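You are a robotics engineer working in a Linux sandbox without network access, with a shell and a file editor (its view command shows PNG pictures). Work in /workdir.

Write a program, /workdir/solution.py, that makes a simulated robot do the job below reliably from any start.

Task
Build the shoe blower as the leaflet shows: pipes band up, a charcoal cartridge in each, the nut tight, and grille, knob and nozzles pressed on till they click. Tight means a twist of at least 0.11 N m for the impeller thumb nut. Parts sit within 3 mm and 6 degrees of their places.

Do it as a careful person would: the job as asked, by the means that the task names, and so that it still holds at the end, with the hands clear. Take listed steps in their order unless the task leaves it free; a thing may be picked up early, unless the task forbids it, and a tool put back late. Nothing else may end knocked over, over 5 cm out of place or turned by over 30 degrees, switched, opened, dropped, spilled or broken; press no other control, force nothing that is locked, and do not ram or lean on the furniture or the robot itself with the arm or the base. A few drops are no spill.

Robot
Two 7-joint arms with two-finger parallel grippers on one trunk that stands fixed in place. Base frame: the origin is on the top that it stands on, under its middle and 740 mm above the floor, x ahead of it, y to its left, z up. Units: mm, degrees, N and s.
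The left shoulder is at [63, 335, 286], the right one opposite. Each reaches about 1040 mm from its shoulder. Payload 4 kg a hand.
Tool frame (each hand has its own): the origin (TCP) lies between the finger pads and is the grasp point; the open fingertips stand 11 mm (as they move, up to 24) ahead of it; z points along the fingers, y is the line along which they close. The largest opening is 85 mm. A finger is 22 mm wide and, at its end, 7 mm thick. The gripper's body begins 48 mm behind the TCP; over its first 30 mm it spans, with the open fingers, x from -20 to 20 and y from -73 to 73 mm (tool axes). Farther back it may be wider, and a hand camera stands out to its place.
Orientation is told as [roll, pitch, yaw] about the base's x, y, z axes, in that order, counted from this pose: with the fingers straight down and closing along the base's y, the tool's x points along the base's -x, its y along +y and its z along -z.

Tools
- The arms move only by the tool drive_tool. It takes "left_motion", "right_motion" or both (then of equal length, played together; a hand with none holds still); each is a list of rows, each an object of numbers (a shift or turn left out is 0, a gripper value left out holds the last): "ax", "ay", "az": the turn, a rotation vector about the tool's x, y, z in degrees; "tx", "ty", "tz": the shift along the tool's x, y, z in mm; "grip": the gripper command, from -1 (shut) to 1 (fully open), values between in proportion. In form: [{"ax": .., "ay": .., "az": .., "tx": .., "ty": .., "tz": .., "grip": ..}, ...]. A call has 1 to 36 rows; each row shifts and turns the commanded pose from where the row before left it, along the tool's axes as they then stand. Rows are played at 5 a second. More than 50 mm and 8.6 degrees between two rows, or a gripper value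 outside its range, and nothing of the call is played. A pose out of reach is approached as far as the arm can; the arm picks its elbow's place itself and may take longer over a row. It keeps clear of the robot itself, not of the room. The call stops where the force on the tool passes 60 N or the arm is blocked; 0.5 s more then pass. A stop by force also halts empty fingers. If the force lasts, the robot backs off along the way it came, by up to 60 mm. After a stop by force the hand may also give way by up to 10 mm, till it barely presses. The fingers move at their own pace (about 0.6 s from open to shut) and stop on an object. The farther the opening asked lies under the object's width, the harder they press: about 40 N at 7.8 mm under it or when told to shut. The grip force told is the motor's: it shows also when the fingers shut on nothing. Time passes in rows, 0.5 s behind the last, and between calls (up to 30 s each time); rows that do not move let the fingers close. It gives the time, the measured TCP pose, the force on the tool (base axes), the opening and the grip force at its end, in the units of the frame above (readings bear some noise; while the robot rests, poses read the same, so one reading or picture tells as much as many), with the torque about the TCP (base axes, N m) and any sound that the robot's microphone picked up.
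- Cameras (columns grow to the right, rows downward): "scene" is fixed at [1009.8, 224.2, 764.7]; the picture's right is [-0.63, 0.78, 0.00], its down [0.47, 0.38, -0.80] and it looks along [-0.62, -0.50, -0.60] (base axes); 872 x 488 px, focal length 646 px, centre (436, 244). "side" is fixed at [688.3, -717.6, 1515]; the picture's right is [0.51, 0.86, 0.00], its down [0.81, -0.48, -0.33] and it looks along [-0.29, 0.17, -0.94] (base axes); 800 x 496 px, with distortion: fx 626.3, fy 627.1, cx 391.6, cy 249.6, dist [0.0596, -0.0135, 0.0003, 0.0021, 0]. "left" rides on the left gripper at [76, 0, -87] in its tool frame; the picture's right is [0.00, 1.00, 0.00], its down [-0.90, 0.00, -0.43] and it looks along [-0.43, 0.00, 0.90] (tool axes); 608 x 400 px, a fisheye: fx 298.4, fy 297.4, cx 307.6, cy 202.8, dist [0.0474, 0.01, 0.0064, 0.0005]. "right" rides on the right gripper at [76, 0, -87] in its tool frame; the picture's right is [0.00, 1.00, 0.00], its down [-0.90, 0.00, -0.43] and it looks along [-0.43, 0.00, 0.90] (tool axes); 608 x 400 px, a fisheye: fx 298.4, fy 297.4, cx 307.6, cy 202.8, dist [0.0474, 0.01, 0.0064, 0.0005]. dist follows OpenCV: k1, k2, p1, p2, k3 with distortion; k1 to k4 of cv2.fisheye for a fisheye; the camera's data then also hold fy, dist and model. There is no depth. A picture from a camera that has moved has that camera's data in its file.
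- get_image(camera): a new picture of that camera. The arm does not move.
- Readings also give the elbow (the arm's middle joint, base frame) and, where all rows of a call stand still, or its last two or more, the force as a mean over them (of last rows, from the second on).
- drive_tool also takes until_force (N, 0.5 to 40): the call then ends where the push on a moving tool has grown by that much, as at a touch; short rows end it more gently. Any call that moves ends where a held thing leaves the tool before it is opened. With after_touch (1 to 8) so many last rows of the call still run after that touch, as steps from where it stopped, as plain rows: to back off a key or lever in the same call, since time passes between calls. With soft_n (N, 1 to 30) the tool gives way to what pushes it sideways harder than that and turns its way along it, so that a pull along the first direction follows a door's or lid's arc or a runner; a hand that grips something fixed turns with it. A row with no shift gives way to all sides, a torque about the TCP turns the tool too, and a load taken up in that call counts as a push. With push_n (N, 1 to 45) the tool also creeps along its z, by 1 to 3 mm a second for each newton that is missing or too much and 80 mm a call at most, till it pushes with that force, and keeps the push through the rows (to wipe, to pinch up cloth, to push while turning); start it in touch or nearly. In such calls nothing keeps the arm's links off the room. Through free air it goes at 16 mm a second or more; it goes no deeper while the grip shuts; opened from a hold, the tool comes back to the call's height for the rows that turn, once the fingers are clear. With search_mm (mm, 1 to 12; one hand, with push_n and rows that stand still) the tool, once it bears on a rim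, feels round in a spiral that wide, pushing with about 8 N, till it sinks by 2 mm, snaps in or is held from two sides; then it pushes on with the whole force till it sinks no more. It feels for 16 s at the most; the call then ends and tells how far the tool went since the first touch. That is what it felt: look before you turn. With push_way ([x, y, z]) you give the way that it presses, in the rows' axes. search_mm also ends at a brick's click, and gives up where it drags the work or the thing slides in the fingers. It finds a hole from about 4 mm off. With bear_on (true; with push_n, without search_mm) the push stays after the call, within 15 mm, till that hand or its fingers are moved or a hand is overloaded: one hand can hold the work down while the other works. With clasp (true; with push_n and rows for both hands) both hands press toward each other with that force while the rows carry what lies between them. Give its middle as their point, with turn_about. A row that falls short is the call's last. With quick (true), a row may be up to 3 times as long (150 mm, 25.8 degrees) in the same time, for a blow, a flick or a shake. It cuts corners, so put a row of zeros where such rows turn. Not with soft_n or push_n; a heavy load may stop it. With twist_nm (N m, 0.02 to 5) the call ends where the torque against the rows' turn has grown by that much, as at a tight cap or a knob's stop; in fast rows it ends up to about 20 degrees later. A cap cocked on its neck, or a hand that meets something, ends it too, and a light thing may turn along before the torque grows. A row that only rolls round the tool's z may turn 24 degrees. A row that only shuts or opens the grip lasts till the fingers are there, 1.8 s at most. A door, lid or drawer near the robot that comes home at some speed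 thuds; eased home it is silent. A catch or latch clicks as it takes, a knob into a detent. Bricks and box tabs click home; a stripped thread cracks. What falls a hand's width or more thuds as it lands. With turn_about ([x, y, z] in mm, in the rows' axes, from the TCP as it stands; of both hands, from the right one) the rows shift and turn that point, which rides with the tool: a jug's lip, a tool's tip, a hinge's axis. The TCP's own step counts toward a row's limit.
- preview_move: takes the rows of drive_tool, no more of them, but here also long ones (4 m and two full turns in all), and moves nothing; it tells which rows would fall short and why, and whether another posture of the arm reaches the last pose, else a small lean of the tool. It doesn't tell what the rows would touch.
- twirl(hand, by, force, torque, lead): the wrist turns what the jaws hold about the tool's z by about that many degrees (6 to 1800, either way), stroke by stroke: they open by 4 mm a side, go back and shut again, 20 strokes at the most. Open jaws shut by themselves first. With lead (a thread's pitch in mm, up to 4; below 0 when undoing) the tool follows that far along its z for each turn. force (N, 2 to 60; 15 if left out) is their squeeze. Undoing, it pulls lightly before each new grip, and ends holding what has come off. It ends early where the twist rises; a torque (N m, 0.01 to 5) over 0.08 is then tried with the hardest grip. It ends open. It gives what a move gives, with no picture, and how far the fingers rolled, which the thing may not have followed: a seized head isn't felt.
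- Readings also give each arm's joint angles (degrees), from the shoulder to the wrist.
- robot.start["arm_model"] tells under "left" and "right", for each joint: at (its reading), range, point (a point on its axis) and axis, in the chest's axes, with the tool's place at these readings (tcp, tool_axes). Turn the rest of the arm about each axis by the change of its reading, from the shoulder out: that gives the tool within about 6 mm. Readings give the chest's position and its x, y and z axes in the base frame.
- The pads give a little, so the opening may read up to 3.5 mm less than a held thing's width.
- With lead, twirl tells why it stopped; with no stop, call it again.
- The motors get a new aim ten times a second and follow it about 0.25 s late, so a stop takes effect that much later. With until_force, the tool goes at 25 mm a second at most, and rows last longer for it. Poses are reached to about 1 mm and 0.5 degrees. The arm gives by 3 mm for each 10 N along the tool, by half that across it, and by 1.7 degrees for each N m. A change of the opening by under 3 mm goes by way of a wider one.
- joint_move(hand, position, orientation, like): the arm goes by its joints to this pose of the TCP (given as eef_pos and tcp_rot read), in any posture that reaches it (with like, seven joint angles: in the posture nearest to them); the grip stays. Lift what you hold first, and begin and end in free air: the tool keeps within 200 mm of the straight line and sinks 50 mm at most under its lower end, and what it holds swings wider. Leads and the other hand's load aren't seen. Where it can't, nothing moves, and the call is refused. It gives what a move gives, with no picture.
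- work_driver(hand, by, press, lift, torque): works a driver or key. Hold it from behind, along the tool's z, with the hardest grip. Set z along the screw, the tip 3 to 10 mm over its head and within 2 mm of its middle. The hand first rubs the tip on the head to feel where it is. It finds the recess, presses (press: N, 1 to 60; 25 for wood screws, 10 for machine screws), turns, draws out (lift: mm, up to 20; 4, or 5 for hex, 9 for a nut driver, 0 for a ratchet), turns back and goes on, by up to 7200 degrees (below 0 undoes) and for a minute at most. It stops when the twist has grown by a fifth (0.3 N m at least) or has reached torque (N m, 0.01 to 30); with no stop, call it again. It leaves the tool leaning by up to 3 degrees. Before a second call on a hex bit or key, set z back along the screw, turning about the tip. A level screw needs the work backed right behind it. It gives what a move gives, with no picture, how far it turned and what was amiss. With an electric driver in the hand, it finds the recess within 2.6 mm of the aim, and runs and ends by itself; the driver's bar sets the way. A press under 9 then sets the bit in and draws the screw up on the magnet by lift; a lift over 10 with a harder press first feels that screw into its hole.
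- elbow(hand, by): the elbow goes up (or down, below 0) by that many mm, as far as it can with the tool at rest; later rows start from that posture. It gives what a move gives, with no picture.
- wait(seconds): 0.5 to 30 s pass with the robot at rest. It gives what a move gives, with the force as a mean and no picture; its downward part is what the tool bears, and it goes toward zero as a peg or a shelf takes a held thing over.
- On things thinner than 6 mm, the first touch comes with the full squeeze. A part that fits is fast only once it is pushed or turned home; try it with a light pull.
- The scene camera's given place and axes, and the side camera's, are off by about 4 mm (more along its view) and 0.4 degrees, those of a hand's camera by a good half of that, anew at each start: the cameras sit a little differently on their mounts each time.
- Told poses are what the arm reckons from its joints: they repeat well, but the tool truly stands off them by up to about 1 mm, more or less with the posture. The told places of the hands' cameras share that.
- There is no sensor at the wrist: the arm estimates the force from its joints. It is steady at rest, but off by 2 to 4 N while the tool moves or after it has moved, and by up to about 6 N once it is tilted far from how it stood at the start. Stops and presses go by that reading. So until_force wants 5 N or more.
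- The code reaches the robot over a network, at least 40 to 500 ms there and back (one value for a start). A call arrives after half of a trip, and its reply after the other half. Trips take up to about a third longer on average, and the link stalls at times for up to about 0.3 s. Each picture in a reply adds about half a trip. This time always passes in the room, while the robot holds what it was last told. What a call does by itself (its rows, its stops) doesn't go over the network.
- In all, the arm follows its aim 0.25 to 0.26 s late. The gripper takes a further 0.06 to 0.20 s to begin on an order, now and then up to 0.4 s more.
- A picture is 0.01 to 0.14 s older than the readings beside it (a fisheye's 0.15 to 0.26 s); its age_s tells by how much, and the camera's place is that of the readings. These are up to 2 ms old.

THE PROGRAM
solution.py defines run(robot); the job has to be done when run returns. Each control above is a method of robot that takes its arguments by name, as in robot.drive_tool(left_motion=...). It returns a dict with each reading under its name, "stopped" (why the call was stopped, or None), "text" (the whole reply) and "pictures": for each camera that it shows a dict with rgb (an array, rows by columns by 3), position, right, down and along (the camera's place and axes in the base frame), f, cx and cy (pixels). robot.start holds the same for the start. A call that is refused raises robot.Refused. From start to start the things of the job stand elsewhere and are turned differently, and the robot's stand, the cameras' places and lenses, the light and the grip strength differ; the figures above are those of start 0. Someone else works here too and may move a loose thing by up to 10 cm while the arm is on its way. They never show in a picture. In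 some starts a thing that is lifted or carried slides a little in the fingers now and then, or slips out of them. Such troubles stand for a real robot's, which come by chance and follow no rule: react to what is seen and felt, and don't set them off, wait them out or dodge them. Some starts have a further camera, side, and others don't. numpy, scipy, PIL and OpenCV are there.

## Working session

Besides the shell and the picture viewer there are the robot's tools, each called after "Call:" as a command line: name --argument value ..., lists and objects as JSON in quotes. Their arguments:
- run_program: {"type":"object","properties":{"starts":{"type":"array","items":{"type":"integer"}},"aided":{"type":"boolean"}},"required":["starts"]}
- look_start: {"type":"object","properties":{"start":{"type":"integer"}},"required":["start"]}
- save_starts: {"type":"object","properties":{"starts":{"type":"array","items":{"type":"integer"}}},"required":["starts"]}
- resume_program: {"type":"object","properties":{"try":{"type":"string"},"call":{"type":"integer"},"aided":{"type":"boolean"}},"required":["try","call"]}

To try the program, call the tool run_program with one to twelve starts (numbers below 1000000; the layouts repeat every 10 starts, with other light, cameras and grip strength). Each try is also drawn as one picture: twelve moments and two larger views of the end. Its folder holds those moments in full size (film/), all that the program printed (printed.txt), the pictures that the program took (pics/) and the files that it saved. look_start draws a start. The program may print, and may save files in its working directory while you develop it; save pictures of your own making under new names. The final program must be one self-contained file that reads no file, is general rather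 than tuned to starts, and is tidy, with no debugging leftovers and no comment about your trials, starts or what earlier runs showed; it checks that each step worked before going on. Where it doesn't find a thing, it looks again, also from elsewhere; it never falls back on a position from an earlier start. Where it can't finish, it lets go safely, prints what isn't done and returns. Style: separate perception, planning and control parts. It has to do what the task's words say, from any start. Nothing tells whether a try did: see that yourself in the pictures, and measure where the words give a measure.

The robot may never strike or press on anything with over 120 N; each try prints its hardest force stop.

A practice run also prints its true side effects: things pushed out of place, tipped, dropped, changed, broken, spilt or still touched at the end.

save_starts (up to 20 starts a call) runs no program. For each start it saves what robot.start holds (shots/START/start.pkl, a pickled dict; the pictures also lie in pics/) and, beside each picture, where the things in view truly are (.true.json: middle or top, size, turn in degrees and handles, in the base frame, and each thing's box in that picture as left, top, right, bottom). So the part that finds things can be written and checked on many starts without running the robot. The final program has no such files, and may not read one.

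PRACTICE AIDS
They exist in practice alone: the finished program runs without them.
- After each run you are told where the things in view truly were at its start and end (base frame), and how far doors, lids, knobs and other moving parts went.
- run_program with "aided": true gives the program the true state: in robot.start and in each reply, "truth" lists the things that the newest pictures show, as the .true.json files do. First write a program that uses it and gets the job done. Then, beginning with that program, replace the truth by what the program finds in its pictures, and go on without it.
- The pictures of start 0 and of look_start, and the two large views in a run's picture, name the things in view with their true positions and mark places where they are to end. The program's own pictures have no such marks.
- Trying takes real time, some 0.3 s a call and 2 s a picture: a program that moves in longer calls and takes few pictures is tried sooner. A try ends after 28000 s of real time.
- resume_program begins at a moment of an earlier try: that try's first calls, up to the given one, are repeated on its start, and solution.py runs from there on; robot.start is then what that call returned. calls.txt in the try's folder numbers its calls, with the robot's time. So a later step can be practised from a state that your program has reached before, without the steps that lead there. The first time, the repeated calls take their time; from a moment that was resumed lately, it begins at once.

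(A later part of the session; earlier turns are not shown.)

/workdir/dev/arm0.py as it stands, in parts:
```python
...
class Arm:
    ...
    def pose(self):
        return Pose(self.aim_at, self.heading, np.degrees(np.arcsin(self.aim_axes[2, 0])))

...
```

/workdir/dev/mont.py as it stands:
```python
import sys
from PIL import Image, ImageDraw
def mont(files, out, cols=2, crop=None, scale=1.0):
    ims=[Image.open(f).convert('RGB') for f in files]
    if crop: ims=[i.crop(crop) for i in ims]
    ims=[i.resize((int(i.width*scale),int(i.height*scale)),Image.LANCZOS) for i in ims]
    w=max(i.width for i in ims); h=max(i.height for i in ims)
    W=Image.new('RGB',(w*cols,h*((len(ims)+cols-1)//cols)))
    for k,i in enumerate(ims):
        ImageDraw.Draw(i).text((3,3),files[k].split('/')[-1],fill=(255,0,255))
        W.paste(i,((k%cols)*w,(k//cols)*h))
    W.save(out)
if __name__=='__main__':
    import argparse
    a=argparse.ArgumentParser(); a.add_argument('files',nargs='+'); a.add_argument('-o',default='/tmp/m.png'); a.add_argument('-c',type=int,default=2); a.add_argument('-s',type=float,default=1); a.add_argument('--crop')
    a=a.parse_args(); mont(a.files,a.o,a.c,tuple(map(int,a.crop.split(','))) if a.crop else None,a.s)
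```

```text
survey [557.4, -563.7, 279.5] aim [ 558.3 -562.6  279.9] [0.0, -0.2, 154.8] F [0.4, 2.2, 0.3] op 85.0 0.0 q [-33.0, 35.8, -15.4, 62.7, 9.0, 82.9, -6.0] None 24.7
survey [235.7, -506.8, 329.0] aim [ 236.7 -506.8  329.9] [0.0, 0.0, 135.0] F [0.4, -1.7, -0.9] op 85.0 0.0 q [-54.6, -7.9, -7.7, 109.5, -1.1, 78.2, 2.3] None 27.8
survey [219.9, -139.6, 329.8] aim [ 220.6 -138.6  330. ] [0.1, 0.0, -130.1] F [0.3, 1.1, -1.4] op 85.0 0.1 q [-17.0, -13.4, -51.3, 108.5, -10.5, 80.2, 18.2] None 31.4
timer knob [256.1, -689.2, 107.6] aim [ 256.4 -688.5  108. ] [-0.2, -0.1, 118.6] F [1.7, 0.4, -0.3] op 85.0 0.1 q [-69.5, 29.6, -10.9, 109.7, 7.7, 41.5, -7.2] None 40.9
intake grille [231.0, -552.5, 103.5] aim [ 230.8 -552.2  104. ] [0.0, 0.1, 127.4] F [-0.4, -0.7, -0.1] op 85.0 0.0 q [-65.1, 18.4, -15.2, 132.8, 9.7, 29.6, -10.4] None 45.6
filter pad [382.5, -677.9, 103.1] aim [ 382.4 -677.4  104. ] [-0.1, -0.1, 132.9] F [0.7, -0.4, -2.0] op 85.0 0.2 q [-57.2, 36.9, -15.1, 97.0, 11.9, 47.8, -10.1] None 50.5
fan cowl [338.0, -562.9, 135.2] aim [ 337.7 -562.2  136. ] [0.1, -0.1, 140.1] F [-0.5, -1.2, -0.7] op 85.0 0.0 q [-55.9, 22.9, -20.6, 116.1, 11.7, 43.0, -11.8] None 55.3
impeller thumb nut [451.8, -623.6, 100.7] aim [ 452.  -624.   101.9] [-0.1, -0.1, 142.9] F [0.3, -0.3, -0.1] op 85.0 0.0 q [-48.4, 39.1, -18.1, 93.8, 14.8, 49.5, -12.6] None 59.9
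fan impeller [456.9, -441.6, 106.9] aim [ 456.8 -441.6  108. ] [-0.2, 0.0, 164.4] F [0.8, 0.3, 0.3] op 85.0 0.0 q [-33.7, 32.0, -25.0, 108.9, 18.8, 43.1, -17.6] None 64.8
charcoal cartridge [363.6, -150.3, 129.1] aim [ 364.7 -150.2  130. ] [-0.1, -0.1, -149.4] F [0.2, 0.1, -0.7] op 85.0 0.0 q [-0.9, 27.3, -42.1, 117.8, 25.9, 44.3, -26.4] None 70.4
air nozzle [230.4, -103.6, 134.3] aim [ 231. -103.  135.] [-0.1, -0.1, -126.8] F [0.1, 1.5, -1.9] op 85.0 0.1 q [11.6, 20.8, -51.2, 128.9, 25.0, 40.6, -27.2] None 74.8
air pipe [152.2, -19.8, 239.1] aim [152.3 -19.2 240. ] [0.0, 0.1, -106.4] F [-1.2, 1.0, 0.4] op 85.0 0.1 q [19.9, 16.5, -65.5, 111.3, 16.9, 62.7, -18.8] None 78.9

start 13: the program crashed; ended at 69 s after 54 calls; force stops 0; side effects: none; picture: runs/005_start13/film.png
truly, at the start (base frame, mm): blower base middle [296.0, -327.0, 45.0], turned 92.0 degrees; fan impeller middle [467.0, -505.0, 9.0], turned 107.0 degrees; fan cowl middle [356.0, -563.0, 23.0], turned 105.0 degrees; filter pad middle [369.0, -685.0, 7.0], turned 68.0 degrees; air pipe middle [176.0, -114.0, 75.0], turned 112.0 degrees; charcoal cartridge middle [357.0, -58.0, 20.0], turned 87.0 degrees; air pipe middle [151.0, -54.0, 75.0], turned 112.0 degrees; charcoal cartridge middle [498.0, -95.0, 20.0], turned 87.0 degrees; air pipe middle [126.0, 6.0, 75.0], turned 112.0 degrees; charcoal cartridge middle [350.0, -111.0, 20.0], turned 66.0 degrees; air pipe middle [102.0, 66.0, 75.0], turned 112.0 degrees; charcoal cartridge middle [400.0, 91.0, 20.0], turned 118.0 degrees; impeller thumb nut middle [450.0, -592.0, 6.0], turned 80.0 degrees; intake grille middle [238.0, -597.0, 7.0], turned 87.0 degrees; timer knob middle [174.0, -619.0, 9.0], turned 86.0 degrees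; air nozzle middle [444.0, -190.0, 22.0], turned 57.0 degrees
truly, at the end (base frame, mm): blower base middle [296.0, -327.0, 45.0], turned 92.0 degrees; fan impeller middle [467.0, -505.0, 9.0], turned 107.0 degrees; fan cowl middle [356.0, -563.0, 23.0], turned 105.0 degrees; filter pad middle [369.0, -685.0, 7.0], turned 68.0 degrees; air pipe middle [176.0, -114.0, 75.0], turned 112.0 degrees; charcoal cartridge middle [357.0, -58.0, 20.0], turned 87.0 degrees; air pipe middle [151.0, -54.0, 75.0], turned 112.0 degrees; charcoal cartridge middle [498.0, -95.0, 20.0], turned 87.0 degrees; air pipe middle [126.0, 6.0, 75.0], turned 112.0 degrees; charcoal cartridge middle [350.0, -111.0, 20.0], turned 66.0 degrees; air pipe middle [102.0, 66.0, 75.0], turned 112.0 degrees; charcoal cartridge middle [400.0, 91.0, 20.0], turned 118.0 degrees; impeller thumb nut middle [450.0, -592.0, 6.0], turned 80.0 degrees; intake grille middle [238.0, -597.0, 7.0], turned 87.0 degrees; timer knob middle [174.0, -619.0, 9.0], turned 86.0 degrees; air nozzle middle [444.0, -190.0, 22.0], turned 57.0 degrees
[-0.1, -0.8, 1.7] op 85.1 0.2 q [-0.6, -9.8, -40.8, 108.3, -6.6, 79.3, 11.5] None 29.7
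timer knob [166.4, -600.2, 107.5] aim [ 166.6 -600.4  108. ] [0.1, 0.0, 111.4] F [-0.2, -0.9, 2.9] op 85.1 0.0 q [-59.6, 17.7, 11.2, 131.5, -6.4, 31.2, 7.2] None 35.9
intake grille [226.7, -580.2, 103.8] aim [ 226.9 -580.3  104. ] [0.1, 0.2, 123.8] F [-0.4, 0.0, 1.6] op 85.1 0.1 q [-50.7, 19.1, 7.3, 130.1, -4.5, 30.8, 5.2] None 39.6
filter pad [356.3, -669.7, 103.8] aim [ 355.9 -669.9  104. ] [0.0, -0.1, 130.9] F [-0.1, -0.2, 1.9] op 85.1 0.0 q [-46.0, 33.2, 4.6, 102.3, -3.6, 44.8, 3.3] None 44.0
fan cowl [339.7, -550.8, 136.1] aim [ 340.3 -550.6  136. ] [-0.1, 0.0, 141.8] F [-1.6, -0.6, 1.1] op 85.1 0.1 q [-37.3, 20.4, 1.6, 117.9, -1.0, 41.7, 1.4] None 48.0
impeller thumb nut [433.2, -580.6, 101.7] aim [ 433.4 -580.8  102. ] [-0.1, -0.1, 146.1] F [0.0, -1.4, 2.1] op 85.1 0.0 q [-34.5, 33.4, -0.6, 102.5, 0.3, 44.2, -0.1] None 51.7
fan impeller [447.7, -497.1, 108.1] aim [ 448.6 -497.1  108. ] [-0.1, 0.1, 156.9] F [0.0, -1.3, 1.9] op 85.1 0.0 q [-25.9, 30.1, -3.3, 107.7, 2.4, 42.2, -1.8] None 55.8
air nozzle [424.4, -196.2, 135.1] aim [ 425.2 -196.8  135. ] [0.0, 0.1, -159.8] F [-1.1, -0.6, 1.4] op 85.1 0.0 q [5.6, 25.4, -19.3, 111.7, 11.6, 44.7, -11.3] None 60.9
charcoal cartridge [479.6, -104.0, 130.5] aim [ 480.4 -104.4  130. ] [0.2, 0.0, -151.9] F [-1.7, -2.2, 2.0] op 85.1 0.0 q [14.5, 35.5, -21.3, 94.9, 15.6, 52.6, -13.7] None 64.5
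Traceback (most recent call last):
  File "solution.py", line 167, in run
    R.go(replace(p,at=point(p.at,z)),settle=1); R.say(n); pic('right',n)
    ~~~~^^^^^^^^^^^^^^^^^^^^^^^^^^^^^^^^^^^^^^
  File "solution.py", line 133, in go
    r = self.follow(self.path(self.pose, pose, step, arc), **kw)
  File "solution.py", line 125, in follow
    r = self.drive(rows, **options)
  File "solution.py", line 116, in drive
    self.reading = self.robot.drive_tool(**{self.side + "_motion": rows}, **options)
                   ~~~~~~~~~~~~~~~~~~~~~^^^^^^^^^^^^^^^^^^^^^^^^^^^^^^^^^^^^^^^^^^^^
Refused: row 1 steps farther than a row can; nothing moved

start 4: the program crashed; ended at 32 s after 22 calls; force stops 0; side effects: none; picture: runs/005_start4/film.png
truly, at the start (base frame, mm): blower base middle [241.0, -339.0, 45.0], turned 81.0 degrees; fan impeller middle [399.0, -567.0, 9.0], turned 97.0 degrees; fan cowl middle [300.0, -564.0, 23.0], turned 64.0 degrees; filter pad middle [290.0, -678.0, 7.0], turned 94.0 degrees; air pipe middle [119.0, -79.0, 75.0], turned 80.0 degrees; charcoal cartridge middle [450.0, -199.0, 20.0], turned 85.0 degrees; air pipe middle [130.0, -15.0, 75.0], turned 80.0 degrees; charcoal cartridge middle [396.0, -60.0, 20.0], turned 86.0 degrees; air pipe middle [141.0, 49.0, 75.0], turned 80.0 degrees; charcoal cartridge middle [442.0, -29.0, 20.0], turned 109.0 degrees; air pipe middle [153.0, 113.0, 75.0], turned 80.0 degrees; charcoal cartridge middle [354.0, 49.0, 20.0], turned 91.0 degrees; impeller thumb nut middle [381.0, -627.0, 6.0], turned 73.0 degrees; intake grille middle [186.0, -569.0, 7.0], turned 102.0 degrees; timer knob middle [110.0, -561.0, 9.0], turned 83.0 degrees; air nozzle middle [305.0, -129.0,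 22.0], turned 76.0 degrees
truly, at the end (base frame, mm): blower base middle [241.0, -339.0, 45.0], turned 81.0 degrees; fan impeller middle [399.0, -567.0, 9.0], turned 97.0 degrees; fan cowl middle [300.0, -564.0, 23.0], turned 64.0 degrees; filter pad middle [290.0, -678.0, 7.0], turned 94.0 degrees; air pipe middle [119.0, -79.0, 75.0], turned 80.0 degrees; charcoal cartridge middle [450.0, -199.0, 20.0], turned 85.0 degrees; air pipe middle [130.0, -15.0, 75.0], turned 80.0 degrees; charcoal cartridge middle [396.0, -60.0, 20.0], turned 86.0 degrees; air pipe middle [141.0, 49.0, 75.0], turned 80.0 degrees; charcoal cartridge middle [442.0, -29.0, 20.0], turned 109.0 degrees; air pipe middle [153.0, 113.0, 75.0], turned 80.0 degrees; charcoal cartridge middle [354.0, 49.0, 20.0], turned 91.0 degrees; impeller thumb nut middle [381.0, -627.0, 6.0], turned 73.0 degrees; intake grille middle [186.0, -569.0, 7.0], turned 102.0 degrees; timer knob middle [110.0, -561.0, 9.0], turned 83.0 degrees; air nozzle middle [305.0, -129.0, 22.0], turned 76.0 degrees
58.8, 469.3, 399.9] aim [358.9 469.4 400. ] [0.1, 0.3, 115.1] F [2.7, 0.6, -0.6] op 85.1 0.0 q [7.2, 1.5, 34.2, 88.2, -1.2, 90.6, 91.9] None 4.0
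survey [289.8, -657.6, 329.4] aim [ 289.6 -657.6  329.8] [0.3, 0.0, 65.0] F [-1.9, 0.1, 0.7] op 85.1 0.1 q [-40.9, 12.7, 18.0, 88.3, -3.8, 79.9, -55.8] None 7.3
survey [289.5, -658.0, 329.8] aim [ 289.4 -657.7  330. ] [0.1, 0.1, 125.1] F [0.3, 0.7, 1.5] op 85.1 0.0 q [-46.9, 12.3, 10.5, 88.3, -2.2, 79.5, 2.7] None 9.8
survey [460.5, -329.9, 329.8] aim [ 460.1 -330.   330. ] [-0.1, 0.0, -180.0] F [0.3, -0.6, 0.0] op 85.1 0.1 q [-10.5, 13.2, -13.1, 87.6, 2.9, 79.6, -2.8] None 12.7
survey [317.0, -24.2, 330.8] aim [317.1 -23.7 330.1] [0.0, -0.2, -130.2] F [0.5, 0.0, -0.5] op 85.1 0.1 q [22.8, 15.7, -35.8, 86.9, 9.2, 80.5, -9.3] None 15.3
survey [559.4, -98.5, 280.4] aim [558.6 -97.7 280.1] [-0.2, -0.1, -154.7] F [-0.3, 0.5, -0.7] op 85.1 0.1 q [12.7, 36.9, -24.4, 62.4, 14.3, 83.5, -9.0] None 17.8
survey [558.4, -562.8, 278.9] aim [ 558.5 -562.5  279.9] [-0.4, -0.1, 154.9] F [0.0, 0.1, -0.2] op 85.1 0.1 q [-30.5, 35.2, -10.1, 63.0, 5.4, 82.3, -3.6] None 21.2
survey [236.9, -506.6, 329.0] aim [ 236.8 -506.8  329.9] [0.0, -0.2, 134.9] F [-1.8, -1.1, -1.5] op 85.1 0.1 q [-48.7, -7.7, -3.0, 109.4, -0.4, 78.4, 0.8] None 23.9
survey [220.0, -138.8, 330.4] aim [ 220.6 -138.5  330. ] [0.2, -0.1, -129.9] F [1.2, 0.3, 0.9] op 85.1 0.2 q [-10.9, -11.8, -48.1, 108.3, -8.7, 79.8, 15.1] None 27.2
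Traceback (most recent call last):
  File "solution.py", line 167, in run
    R.go(replace(p,at=point(p.at,z)),settle=1); R.say(n); pic('right',n)
    ~~~~^^^^^^^^^^^^^^^^^^^^^^^^^^^^^^^^^^^^^^
  File "solution.py", line 133, in go
    r = self.follow(self.path(self.pose, pose, step, arc), **kw)
  File "solution.py", line 125, in follow
    r = self.drive(rows, **options)
  File "solution.py", line 116, in drive
    self.reading = self.robot.drive_tool(**{self.side + "_motion": rows}, **options)
                   ~~~~~~~~~~~~~~~~~~~~~^^^^^^^^^^^^^^^^^^^^^^^^^^^^^^^^^^^^^^^^^^^^
Refused: row 1 steps farther than a row can; nothing moved

start 15: the program crashed; ended at 38 s after 26 calls; force stops 0; side effects: none; picture: runs/005_start15/film.png
truly, at the start (base frame, mm): blower base middle [248.0, -334.0, 45.0], turned 101.0 degrees; fan impeller middle [381.0, -558.0, 9.0], turned 56.0 degrees; fan cowl middle [292.0, -552.0, 23.0], turned 80.0 degrees; filter pad middle [414.0, -656.0, 7.0], turned 67.0 degrees; air pipe middle [136.0, -107.0, 75.0], turned 90.0 degrees; charcoal cartridge middle [420.0, -110.0, 20.0], turned 60.0 degrees; air pipe middle [135.0, -42.0, 75.0], turned 90.0 degrees; charcoal cartridge middle [269.0, -8.0, 20.0], turned 95.0 degrees; air pipe middle [135.0, 23.0, 75.0], turned 90.0 degrees; charcoal cartridge middle [371.0, -72.0, 20.0], turned 118.0 degrees; air pipe middle [135.0, 88.0, 75.0], turned 90.0 degrees; charcoal cartridge middle [339.0, 22.0, 20.0], turned 59.0 degrees; impeller thumb nut middle [451.0, -557.0, 6.0], turned 87.0 degrees; intake grille middle [135.0, -576.0, 7.0], turned 90.0 degrees; timer knob middle [107.0, -654.0, 9.0], turned 100.0 degrees; air nozzle middle [400.0, -246.0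, 22.0], turned 105.0 degrees
truly, at the end (base frame, mm): blower base middle [248.0, -334.0, 45.0], turned 101.0 degrees; fan impeller middle [381.0, -558.0, 9.0], turned 56.0 degrees; fan cowl middle [292.0, -552.0, 23.0], turned 80.0 degrees; filter pad middle [414.0, -656.0, 7.0], turned 67.0 degrees; air pipe middle [136.0, -107.0, 75.0], turned 90.0 degrees; charcoal cartridge middle [420.0, -110.0, 20.0], turned 60.0 degrees; air pipe middle [135.0, -42.0, 75.0], turned 90.0 degrees; charcoal cartridge middle [269.0, -8.0, 20.0], turned 95.0 degrees; air pipe middle [135.0, 23.0, 75.0], turned 90.0 degrees; charcoal cartridge middle [371.0, -72.0, 20.0], turned 118.0 degrees; air pipe middle [135.0, 88.0, 75.0], turned 90.0 degrees; charcoal cartridge middle [339.0, 22.0, 20.0], turned 59.0 degrees; impeller thumb nut middle [451.0, -557.0, 6.0], turned 87.0 degrees; intake grille middle [135.0, -576.0, 7.0], turned 90.0 degrees; timer knob middle [107.0, -654.0, 9.0], turned 100.0 degrees; air nozzle middle [400.0, -246.0, 22.0], turned 105.0 degrees
289.2, -658.3, 330.4] aim [ 289.4 -657.9  330.1] [0.2, -0.1, 64.9] F [-0.3, 0.1, 0.8] op 85.1 0.0 q [-29.5, 13.5, 33.3, 88.6, -7.4, 80.4, -51.8] None 7.5
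survey [289.0, -657.8, 330.5] aim [ 289.3 -657.7  330.1] [0.1, 0.0, 125.0] F [0.5, 0.8, 0.8] op 85.1 0.1 q [-36.2, 12.6, 24.3, 88.6, -5.1, 79.9, 5.8] None 10.0
survey [460.2, -330.5, 330.0] aim [ 460.  -330.1  330. ] [0.0, -0.1, -180.0] F [0.4, -0.7, 1.3] op 85.1 0.0 q [-0.8, 12.6, -0.7, 87.8, 0.2, 79.7, 0.1] None 13.0
survey [317.0, -24.5, 329.0] aim [317.1 -23.7 329.8] [0.1, -0.2, -130.3] F [0.5, 0.6, 2.3] op 85.1 0.0 q [32.0, 14.0, -23.1, 87.5, 5.7, 79.8, -5.8] None 15.6
survey [559.5, -98.9, 280.5] aim [558.6 -97.8 280.1] [0.1, -0.1, -155.1] F [-0.3, -0.4, 1.7] op 85.1 0.1 q [18.9, 35.4, -11.6, 62.6, 6.9, 82.7, -4.5] None 18.1
survey [558.2, -562.4, 280.6] aim [ 558.4 -562.4  280.1] [-0.2, -0.1, 154.8] F [0.2, 0.8, 0.7] op 85.1 0.1 q [-23.5, 34.5, 3.5, 63.2, -2.2, 82.4, 1.5] None 21.3
survey [236.8, -506.9, 329.5] aim [ 236.8 -506.8  329.9] [-0.1, 0.2, 134.9] F [0.5, -0.3, 1.5] op 85.1 0.1 q [-33.2, -8.5, 10.3, 109.9, 1.4, 78.2, -2.0] None 24.0
survey [219.5, -138.9, 329.0] aim [ 220.6 -138.5  329.9] [0.3, 0.3, -129.7] F [0.4, -0.5, 2.7] op 85.1 0.0 q [5.7, -9.7, -36.2, 109.0, -5.6, 78.5, 9.9] None 27.2
timer knob [103.9, -635.0, 107.5] aim [ 104.1 -634.3  108. ] [0.0, 0.1, 98.1] F [1.2, 0.5, 1.4] op 85.1 0.2 q [-64.3, 19.9, 22.2, 128.9, -13.6, 33.2, 14.9] None 35.4
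Traceback (most recent call last):
  File "solution.py", line 167, in run
    R.go(replace(p,at=point(p.at,z)),settle=1); R.say(n); pic('right',n)
    ~~~~^^^^^^^^^^^^^^^^^^^^^^^^^^^^^^^^^^^^^^
  File "solution.py", line 133, in go
    r = self.follow(self.path(self.pose, pose, step, arc), **kw)
  File "solution.py", line 125, in follow
    r = self.drive(rows, **options)
  File "solution.py", line 116, in drive
    self.reading = self.robot.drive_tool(**{self.side + "_motion": rows}, **options)
                   ~~~~~~~~~~~~~~~~~~~~~^^^^^^^^^^^^^^^^^^^^^^^^^^^^^^^^^^^^^^^^^^^^
Refused: row 1 steps farther than a row can; nothing moved

start 6: the program crashed; ended at 46 s after 26 calls; force stops 0; side effects: none; picture: runs/005_start6/film.png
truly, at the start (base frame, mm): blower base middle [245.0, -336.0, 45.0], turned 91.0 degrees; fan impeller middle [424.0, -560.0, 9.0], turned 96.0 degrees; fan cowl middle [310.0, -572.0, 23.0], turned 99.0 degrees; filter pad middle [308.0, -678.0, 7.0], turned 93.0 degrees; air pipe middle [195.0, -96.0, 75.0], turned 101.0 degrees; charcoal cartridge middle [344.0, -125.0, 20.0], turned 102.0 degrees; air pipe middle [183.0, -32.0, 75.0], turned 101.0 degrees; charcoal cartridge middle [383.0, -30.0, 20.0], turned 89.0 degrees; air pipe middle [171.0, 32.0, 75.0], turned 101.0 degrees; charcoal cartridge middle [439.0, 1.0, 20.0], turned 123.0 degrees; air pipe middle [159.0, 96.0, 75.0], turned 101.0 degrees; charcoal cartridge middle [399.0, 46.0, 20.0], turned 94.0 degrees; impeller thumb nut middle [394.0, -654.0, 6.0], turned 107.0 degrees; intake grille middle [199.0, -541.0, 7.0], turned 91.0 degrees; timer knob middle [222.0, -651.0, 9.0], turned 104.0 degrees; air nozzle middle [397.0, -201.0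, 22.0], turned 75.0 degrees
truly, at the end (base frame, mm): blower base middle [245.0, -336.0, 45.0], turned 91.0 degrees; fan impeller middle [424.0, -560.0, 9.0], turned 96.0 degrees; fan cowl middle [310.0, -572.0, 23.0], turned 99.0 degrees; filter pad middle [308.0, -678.0, 7.0], turned 93.0 degrees; air pipe middle [195.0, -96.0, 75.0], turned 101.0 degrees; charcoal cartridge middle [344.0, -125.0, 20.0], turned 102.0 degrees; air pipe middle [183.0, -32.0, 75.0], turned 101.0 degrees; charcoal cartridge middle [383.0, -30.0, 20.0], turned 89.0 degrees; air pipe middle [171.0, 32.0, 75.0], turned 101.0 degrees; charcoal cartridge middle [439.0, 1.0, 20.0], turned 123.0 degrees; air pipe middle [159.0, 96.0, 75.0], turned 101.0 degrees; charcoal cartridge middle [399.0, 46.0, 20.0], turned 94.0 degrees; impeller thumb nut middle [394.0, -654.0, 6.0], turned 107.0 degrees; intake grille middle [199.0, -541.0, 7.0], turned 91.0 degrees; timer knob middle [222.0, -651.0, 9.0], turned 104.0 degrees; air nozzle middle [397.0, -201.0, 22.0], turned 75.0 degrees
30.1] aim [ 289.3 -657.6  330. ] [0.0, 0.0, 64.9] F [2.1, 1.2, -1.3] op 85.2 0.1 q [-45.8, 12.3, 11.9, 88.4, -2.5, 79.6, -57.2] None 8.5
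survey [288.8, -658.2, 329.8] aim [ 289.3 -657.8  330. ] [0.1, -0.1, 125.2] F [1.0, -1.1, 0.1] op 85.2 0.1 q [-51.4, 12.5, 4.9, 88.0, -0.9, 79.7, 1.5] None 11.5
survey [460.4, -329.2, 329.5] aim [ 460.1 -329.8  329.9] [0.3, -0.1, 179.9] F [-0.5, -0.9, 0.1] op 85.2 0.2 q [-15.7, 13.9, -20.6, 87.4, 5.2, 79.8, -5.3] None 14.9
survey [317.6, -23.1, 329.8] aim [317.2 -23.5 330. ] [-0.1, -0.1, -130.1] F [0.4, -0.4, -1.3] op 85.2 0.2 q [18.7, 17.0, -41.9, 86.8, 11.3, 80.7, -11.4] None 18.2
survey [559.4, -98.7, 280.1] aim [558.6 -97.7 280. ] [0.0, -0.1, -155.0] F [-0.3, -0.5, -0.7] op 85.2 0.0 q [10.4, 37.8, -29.7, 62.2, 17.7, 84.2, -11.5] None 21.2
survey [558.3, -562.3, 280.2] aim [ 558.4 -562.4  280. ] [-0.2, 0.1, 155.0] F [1.1, 1.1, 0.1] op 85.2 0.2 q [-33.6, 35.7, -16.8, 63.0, 9.6, 82.5, -6.4] None 25.1
survey [237.0, -506.2, 329.2] aim [ 236.8 -506.7  329.9] [0.0, 0.2, 134.8] F [0.1, -0.6, 0.8] op 85.2 0.0 q [-53.6, -7.9, -7.1, 109.5, -1.0, 78.2, 1.6] None 28.3
survey [220.5, -137.9, 330.0] aim [ 220.7 -138.4  330. ] [0.0, 0.1, -129.8] F [0.9, -0.9, -0.1] op 85.2 0.0 q [-16.4, -13.0, -51.3, 108.3, -10.3, 80.0, 18.0] None 32.1
timer knob [213.4, -632.9, 108.3] aim [ 213.  -633.1  108. ] [0.1, 0.2, 116.7] F [1.3, 0.7, 0.2] op 85.2 0.1 q [-68.4, 22.5, -6.6, 122.7, 4.5, 34.9, -4.6] None 41.6
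Traceback (most recent call last):
  File "solution.py", line 167, in run
    R.go(replace(p,at=point(p.at,z)),settle=1); R.say(n); pic('right',n)
    ~~~~^^^^^^^^^^^^^^^^^^^^^^^^^^^^^^^^^^^^^^
  File "solution.py", line 133, in go
    r = self.follow(self.path(self.pose, pose, step, arc), **kw)
  File "solution.py", line 125, in follow
    r = self.drive(rows, **options)
  File "solution.py", line 116, in drive
    self.reading = self.robot.drive_tool(**{self.side + "_motion": rows}, **options)
                   ~~~~~~~~~~~~~~~~~~~~~^^^^^^^^^^^^^^^^^^^^^^^^^^^^^^^^^^^^^^^^^^^^
Refused: row 1 steps farther than a row can; nothing moved

start 17: the program crashed; ended at 63 s after 46 calls; force stops 0; side effects: none; picture: runs/005_start17/film.png
truly, at the start (base frame, mm): blower base middle [443.0, -175.0, 45.0], turned 132.0 degrees; fan impeller middle [680.0, -240.0, 9.0], turned 120.0 degrees; fan cowl middle [599.0, -315.0, 23.0], turned 126.0 degrees; filter pad middle [523.0, -409.0, 7.0], turned 128.0 degrees; air pipe middle [242.0, -166.0, 75.0], turned 143.0 degrees; charcoal cartridge middle [318.0, -28.0, 20.0], turned 150.0 degrees; air pipe middle [190.0, -127.0, 75.0], turned 143.0 degrees; charcoal cartridge middle [326.0, 49.0, 20.0], turned 110.0 degrees; air pipe middle [139.0, -88.0, 75.0], turned 143.0 degrees; charcoal cartridge middle [276.0, 140.0, 20.0], turned 114.0 degrees; air pipe middle [87.0, -49.0, 75.0], turned 143.0 degrees; charcoal cartridge middle [131.0, 107.0, 20.0], turned 111.0 degrees; impeller thumb nut middle [697.0, -314.0, 6.0], turned 112.0 degrees; intake grille middle [413.0, -368.0, 7.0], turned 119.0 degrees; timer knob middle [447.0, -447.0, 9.0], turned 150.0 degrees; air nozzle middle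 [249.0, -59.0, 22.0], turned 122.0 degrees
truly, at the end (base frame, mm): blower base middle [443.0, -175.0, 45.0], turned 132.0 degrees; fan impeller middle [680.0, -240.0, 9.0], turned 120.0 degrees; fan cowl middle [599.0, -315.0, 23.0], turned 126.0 degrees; filter pad middle [523.0, -409.0, 7.0], turned 128.0 degrees; air pipe middle [242.0, -166.0, 75.0], turned 143.0 degrees; charcoal cartridge middle [318.0, -28.0, 20.0], turned 150.0 degrees; air pipe middle [190.0, -127.0, 75.0], turned 143.0 degrees; charcoal cartridge middle [326.0, 49.0, 20.0], turned 110.0 degrees; air pipe middle [139.0, -88.0, 75.0], turned 143.0 degrees; charcoal cartridge middle [276.0, 140.0, 20.0], turned 114.0 degrees; air pipe middle [87.0, -49.0, 75.0], turned 143.0 degrees; charcoal cartridge middle [131.0, 107.0, 20.0], turned 111.0 degrees; impeller thumb nut middle [697.0, -314.0, 6.0], turned 112.0 degrees; intake grille middle [413.0, -368.0, 7.0], turned 119.0 degrees; timer knob middle [447.0, -447.0, 9.0], turned 150.0 degrees; air nozzle middle [249.0, -59.0, 22.0], turned 122.0 degrees
] [-0.2, -0.1, 155.0] F [-1.5, 0.0, -1.5] op 85.2 0.0 q [-11.7, 35.8, 27.0, 64.0, -15.7, 83.7, 10.9] None 22.7
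survey [236.2, -506.7, 329.3] aim [ 236.7 -506.8  329.9] [-0.1, 0.3, 135.0] F [-1.7, -0.2, -2.5] op 85.2 0.1 q [-9.4, -10.6, 29.5, 110.6, 5.2, 78.4, -7.6] None 25.7
survey [219.3, -139.0, 329.3] aim [ 220.6 -138.5  329.9] [0.1, 0.2, -129.7] F [-2.6, 0.3, -1.8] op 85.2 0.0 q [30.3, -8.2, -16.5, 109.4, -2.2, 78.2, 4.1] None 29.1
timer knob [428.1, -441.4, 108.6] aim [ 427.9 -441.2  108. ] [0.0, 0.0, 163.4] F [-0.1, 0.4, -1.1] op 85.2 0.1 q [-5.9, 26.6, 14.9, 115.1, -10.4, 39.6, 10.8] None 36.4
filter pad [503.2, -405.0, 104.0] aim [ 503.3 -405.6  104. ] [0.1, 0.0, 170.2] F [0.4, -0.5, -0.4] op 85.2 0.1 q [-1.6, 33.2, 11.9, 102.8, -9.1, 44.9, 8.3] None 40.5
intake grille [393.0, -365.6, 104.5] aim [ 393.1 -365.8  104. ] [0.0, -0.1, 174.0] F [-0.4, 0.6, 0.6] op 85.2 0.1 q [1.4, 22.3, 9.9, 124.0, -6.7, 34.2, 7.4] None 44.9
impeller thumb nut [677.1, -314.0, 101.8] aim [ 677.  -314.5  102. ] [-0.2, -0.1, -178.7] F [0.7, -0.4, 0.3] op 85.2 0.0 q [5.3, 52.2, 9.0, 63.0, -8.0, 65.4, 4.9] None 50.1
fan cowl [578.7, -315.4, 136.3] aim [ 579.  -315.6  136. ] [-0.3, 0.0, -178.2] F [-1.3, 0.6, -0.5] op 85.2 0.0 q [7.2, 37.6, 9.7, 86.2, -7.4, 56.8, 6.4] None 54.0
fan impeller [660.0, -242.4, 107.8] aim [ 660.2 -242.9  108. ] [0.2, -0.1, -171.9] F [-2.5, 0.1, -1.8] op 85.2 0.0 q [11.9, 50.3, 7.6, 65.7, -6.3, 64.4, 3.8] None 57.9
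Traceback (most recent call last):
  File "solution.py", line 167, in run
    R.go(replace(p,at=point(p.at,z)),settle=1); R.say(n); pic('right',n)
    ~~~~^^^^^^^^^^^^^^^^^^^^^^^^^^^^^^^^^^^^^^
  File "solution.py", line 133, in go
    r = self.follow(self.path(self.pose, pose, step, arc), **kw)
  File "solution.py", line 125, in follow
    r = self.drive(rows, **options)
  File "solution.py", line 116, in drive
    self.reading = self.robot.drive_tool(**{self.side + "_motion": rows}, **options)
                   ~~~~~~~~~~~~~~~~~~~~~^^^^^^^^^^^^^^^^^^^^^^^^^^^^^^^^^^^^^^^^^^^^
Refused: row 1 steps farther than a row can; nothing moved

start 8: the program crashed; ended at 76 s after 54 calls; force stops 0; side effects: none; picture: runs/005_start8/film.png
truly, at the start (base frame, mm): blower base middle [258.0, -358.0, 45.0], turned 87.0 degrees; fan impeller middle [439.0, -501.0, 9.0], turned 97.0 degrees; fan cowl middle [297.0, -573.0, 23.0], turned 89.0 degrees; filter pad middle [403.0, -603.0, 7.0], turned 95.0 degrees; air pipe middle [167.0, -142.0, 75.0], turned 93.0 degrees; charcoal cartridge middle [417.0, -125.0, 20.0], turned 82.0 degrees; air pipe middle [164.0, -77.0, 75.0], turned 93.0 degrees; charcoal cartridge middle [366.0, -42.0, 20.0], turned 123.0 degrees; air pipe middle [161.0, -12.0, 75.0], turned 93.0 degrees; charcoal cartridge middle [442.0, 20.0, 20.0], turned 84.0 degrees; air pipe middle [158.0, 53.0, 75.0], turned 93.0 degrees; charcoal cartridge middle [421.0, 106.0, 20.0], turned 112.0 degrees; impeller thumb nut middle [355.0, -671.0, 6.0], turned 67.0 degrees; intake grille middle [213.0, -569.0, 7.0], turned 88.0 degrees; timer knob middle [188.0, -683.0, 9.0], turned 78.0 degrees; air nozzle middle [301.0, -120.0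, 22.0], turned 59.0 degrees
truly, at the end (base frame, mm): blower base middle [258.0, -358.0, 45.0], turned 87.0 degrees; fan impeller middle [439.0, -501.0, 9.0], turned 97.0 degrees; fan cowl middle [297.0, -573.0, 23.0], turned 89.0 degrees; filter pad middle [403.0, -603.0, 7.0], turned 95.0 degrees; air pipe middle [167.0, -142.0, 75.0], turned 93.0 degrees; charcoal cartridge middle [417.0, -125.0, 20.0], turned 82.0 degrees; air pipe middle [164.0, -77.0, 75.0], turned 93.0 degrees; charcoal cartridge middle [366.0, -42.0, 20.0], turned 123.0 degrees; air pipe middle [161.0, -12.0, 75.0], turned 93.0 degrees; charcoal cartridge middle [442.0, 20.0, 20.0], turned 84.0 degrees; air pipe middle [158.0, 53.0, 75.0], turned 93.0 degrees; charcoal cartridge middle [421.0, 106.0, 20.0], turned 112.0 degrees; impeller thumb nut middle [355.0, -671.0, 6.0], turned 67.0 degrees; intake grille middle [213.0, -569.0, 7.0], turned 88.0 degrees; timer knob middle [188.0, -683.0, 9.0], turned 78.0 degrees; air nozzle middle [301.0, -120.0, 22.0], turned 59.0 degrees
 -0.3, 1.6] op 85.1 0.2 q [-6.5, -10.7, -45.1, 108.4, -7.6, 79.5, 13.5] None 30.4
timer knob [181.6, -665.4, 107.1] aim [ 181.2 -664.3  107.9] [0.1, 0.2, 110.0] F [-0.2, -0.5, 1.9] op 85.1 0.0 q [-66.0, 23.8, 5.6, 120.2, -3.8, 36.0, 4.2] None 39.8
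intake grille [201.9, -552.5, 103.4] aim [ 202.2 -552.2  104. ] [-0.1, -0.1, 122.4] F [0.5, -0.1, 0.9] op 85.1 0.1 q [-59.1, 16.1, -1.6, 135.8, 0.8, 28.2, -0.7] None 44.4
impeller thumb nut [342.5, -656.0, 101.3] aim [ 341.9 -655.9  102. ] [0.0, -0.1, 130.9] F [0.3, -0.4, 0.2] op 85.1 0.0 q [-52.0, 31.8, -3.9, 106.1, 3.0, 42.3, -2.7] None 49.7
fan cowl [282.9, -558.8, 135.3] aim [ 283.  -558.7  136. ] [-0.1, 0.0, 134.4] F [1.0, -0.2, 2.0] op 85.1 0.1 q [-49.8, 16.9, -4.7, 124.0, 2.0, 39.1, -1.8] None 54.0
filter pad [387.6, -590.9, 103.4] aim [ 387.4 -590.6  104. ] [-0.1, 0.1, 141.6] F [-0.4, 0.0, 0.2] op 85.1 0.1 q [-43.9, 30.5, -7.2, 108.5, 5.5, 41.2, -4.8] None 58.4
fan impeller [420.9, -493.2, 107.5] aim [ 420.8 -492.8  108. ] [-0.1, -0.1, 155.7] F [0.5, -0.3, 1.5] op 85.1 0.1 q [-33.7, 28.5, -12.5, 112.2, 9.0, 40.3, -8.6] None 62.9
charcoal cartridge [398.4, -135.2, 130.0] aim [ 399.6 -135.   130. ] [0.1, -0.1, -150.1] F [-0.3, -0.7, 0.1] op 85.1 0.0 q [7.2, 28.5, -31.3, 111.2, 20.3, 46.0, -19.9] None 68.8
air nozzle [284.6, -133.7, 135.0] aim [ 285.9 -133.2  135. ] [-0.1, 0.0, -139.1] F [0.6, -0.3, 1.5] op 85.1 0.2 q [10.8, 18.6, -36.8, 126.7, 17.3, 39.5, -18.8] None 73.0
Traceback (most recent call last):
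  File "solution.py", line 167, in run
    R.go(replace(p,at=point(p.at,z)),settle=1); R.say(n); pic('right',n)
    ~~~~^^^^^^^^^^^^^^^^^^^^^^^^^^^^^^^^^^^^^^
  File "solution.py", line 133, in go
    r = self.follow(self.path(self.pose, pose, step, arc), **kw)
  File "solution.py", line 125, in follow
    r = self.drive(rows, **options)
  File "solution.py", line 116, in drive
    self.reading = self.robot.drive_tool(**{self.side + "_motion": rows}, **options)
                   ~~~~~~~~~~~~~~~~~~~~~^^^^^^^^^^^^^^^^^^^^^^^^^^^^^^^^^^^^^^^^^^^^
Refused: row 1 steps farther than a row can; nothing moved

start 19: the program crashed; ended at 90 s after 54 calls; force stops 0; side effects: none; picture: runs/005_start19/film.png
truly, at the start (base frame, mm): blower base middle [279.0, -354.0, 45.0], turned 84.0 degrees; fan impeller middle [465.0, -438.0, 9.0], turned 97.0 degrees; fan cowl middle [342.0, -565.0, 23.0], turned 90.0 degrees; filter pad middle [278.0, -669.0, 7.0], turned 90.0 degrees; air pipe middle [104.0, -197.0, 75.0], turned 83.0 degrees; charcoal cartridge middle [324.0, -118.0, 20.0], turned 116.0 degrees; air pipe middle [112.0, -133.0, 75.0], turned 83.0 degrees; charcoal cartridge middle [441.0, -57.0, 20.0], turned 51.0 degrees; air pipe middle [119.0, -68.0, 75.0], turned 83.0 degrees; charcoal cartridge middle [480.0, 18.0, 20.0], turned 59.0 degrees; air pipe middle [127.0, -4.0, 75.0], turned 83.0 degrees; charcoal cartridge middle [349.0, 23.0, 20.0], turned 100.0 degrees; impeller thumb nut middle [494.0, -606.0, 6.0], turned 94.0 degrees; intake grille middle [252.0, -579.0, 7.0], turned 92.0 degrees; timer knob middle [209.0, -648.0, 9.0], turned 65.0 degrees; air nozzle middle [431.0, -217.0, 22.0], turned 66.0 degrees
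truly, at the end (base frame, mm): blower base middle [279.0, -354.0, 45.0], turned 84.0 degrees; fan impeller middle [465.0, -438.0, 9.0], turned 97.0 degrees; fan cowl middle [342.0, -565.0, 23.0], turned 90.0 degrees; filter pad middle [278.0, -669.0, 7.0], turned 90.0 degrees; air pipe middle [104.0, -197.0, 75.0], turned 83.0 degrees; charcoal cartridge middle [324.0, -118.0, 20.0], turned 116.0 degrees; air pipe middle [112.0, -133.0, 75.0], turned 83.0 degrees; charcoal cartridge middle [441.0, -57.0, 20.0], turned 51.0 degrees; air pipe middle [119.0, -68.0, 75.0], turned 83.0 degrees; charcoal cartridge middle [480.0, 18.0, 20.0], turned 59.0 degrees; air pipe middle [127.0, -4.0, 75.0], turned 83.0 degrees; charcoal cartridge middle [349.0, 23.0, 20.0], turned 100.0 degrees; impeller thumb nut middle [494.0, -606.0, 6.0], turned 94.0 degrees; intake grille middle [252.0, -579.0, 7.0], turned 92.0 degrees; timer knob middle [209.0, -648.0, 9.0], turned 65.0 degrees; air nozzle middle [431.0, -217.0, 22.0], turned 66.0 degrees
 F [0.2, -0.1, -1.0] op 85.1 0.1 q [11.5, -8.8, -31.6, 108.8, -4.7, 78.7, 8.3] None 33.1
timer knob [200.2, -630.8, 107.7] aim [ 200.5 -630.   108. ] [-0.2, 0.0, 115.1] F [-0.7, 1.6, 0.8] op 85.1 0.0 q [-51.0, 21.9, 18.5, 124.7, -12.2, 35.0, 13.3] None 41.7
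filter pad [267.1, -652.8, 104.2] aim [ 267.2 -652.2  104. ] [0.1, 0.1, 122.5] F [-0.9, 1.4, -0.3] op 85.1 0.0 q [-45.6, 27.0, 16.1, 115.7, -11.5, 38.7, 11.5] None 48.3
intake grille [238.9, -563.9, 103.7] aim [ 239.7 -563.2  104. ] [0.0, -0.1, 127.8] F [-0.3, 0.9, 0.1] op 85.1 0.1 q [-40.7, 18.8, 15.1, 131.2, -9.5, 31.0, 11.0] None 53.6
fan cowl [326.3, -552.3, 136.0] aim [ 326.6 -552.2  136. ] [0.1, -0.1, 140.1] F [-0.2, 1.3, -0.6] op 85.1 0.1 q [-30.9, 19.5, 11.6, 119.7, -5.7, 41.4, 6.3] None 60.3
impeller thumb nut [476.3, -595.5, 101.7] aim [ 477.1 -595.3  102. ] [0.2, -0.2, 147.5] F [0.2, 1.2, 0.0] op 85.1 0.0 q [-28.0, 37.8, 7.2, 93.5, -5.5, 49.2, 4.7] None 66.4
fan impeller [444.8, -432.5, 107.1] aim [ 445.6 -432.8  108. ] [-0.2, -0.1, 165.2] F [0.7, 1.9, 0.7] op 85.1 0.1 q [-14.2, 27.9, 1.5, 112.2, -1.4, 40.0, 1.7] None 73.0
air nozzle [411.0, -222.9, 134.2] aim [ 411.8 -222.8  135. ] [0.0, -0.1, -163.0] F [0.2, 0.5, -0.6] op 85.1 0.1 q [9.0, 22.4, -10.2, 115.7, 5.8, 42.5, -5.7] None 78.6
charcoal cartridge [423.3, -68.4, 129.4] aim [424.7 -68.6 130. ] [0.0, -0.1, -144.5] F [-0.2, 0.3, -1.0] op 85.1 0.0 q [25.0, 31.7, -15.6, 100.8, 10.7, 49.0, -9.9] None 83.8
Traceback (most recent call last):
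  File "solution.py", line 167, in run
    R.go(replace(p,at=point(p.at,z)),settle=1); R.say(n); pic('right',n)
    ~~~~^^^^^^^^^^^^^^^^^^^^^^^^^^^^^^^^^^^^^^
  File "solution.py", line 133, in go
    r = self.follow(self.path(self.pose, pose, step, arc), **kw)
  File "solution.py", line 125, in follow
    r = self.drive(rows, **options)
  File "solution.py", line 116, in drive
    self.reading = self.robot.drive_tool(**{self.side + "_motion": rows}, **options)
                   ~~~~~~~~~~~~~~~~~~~~~^^^^^^^^^^^^^^^^^^^^^^^^^^^^^^^^^^^^^^^^^^^^
Refused: row 1 steps farther than a row can; nothing moved
```

```bash
cd /workdir; sed -i 's/np.degrees(np.arcsin(self.aim_axes\[2, 0\]))/-np.degrees(np.arcsin(self.aim_axes[2, 0]))/' dev/arm0.py
ls runs/005_start2/pics/*.png | xargs -n1 basename | tr '\n' ' '
python3 dev/mont.py $(ls runs/005_start13/pics/*right.png | sed -n 2,9p) $(ls runs/005_start6/pics/*right.png | sed -n 4,4p) -c 3
```

```text
000_left.png 000_right.png 000_scene.png 000_side.png 005_right.png 008_right.png 010_right.png 013_right.png 015_right.png 018_right.png 020_right.png 023_right.png 024_scene.png 029_right.png 034_right.png 039_right.png 043_right.png 048_right.png 053_right.png 058_right.png 063_right.png 067_right.png 
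```

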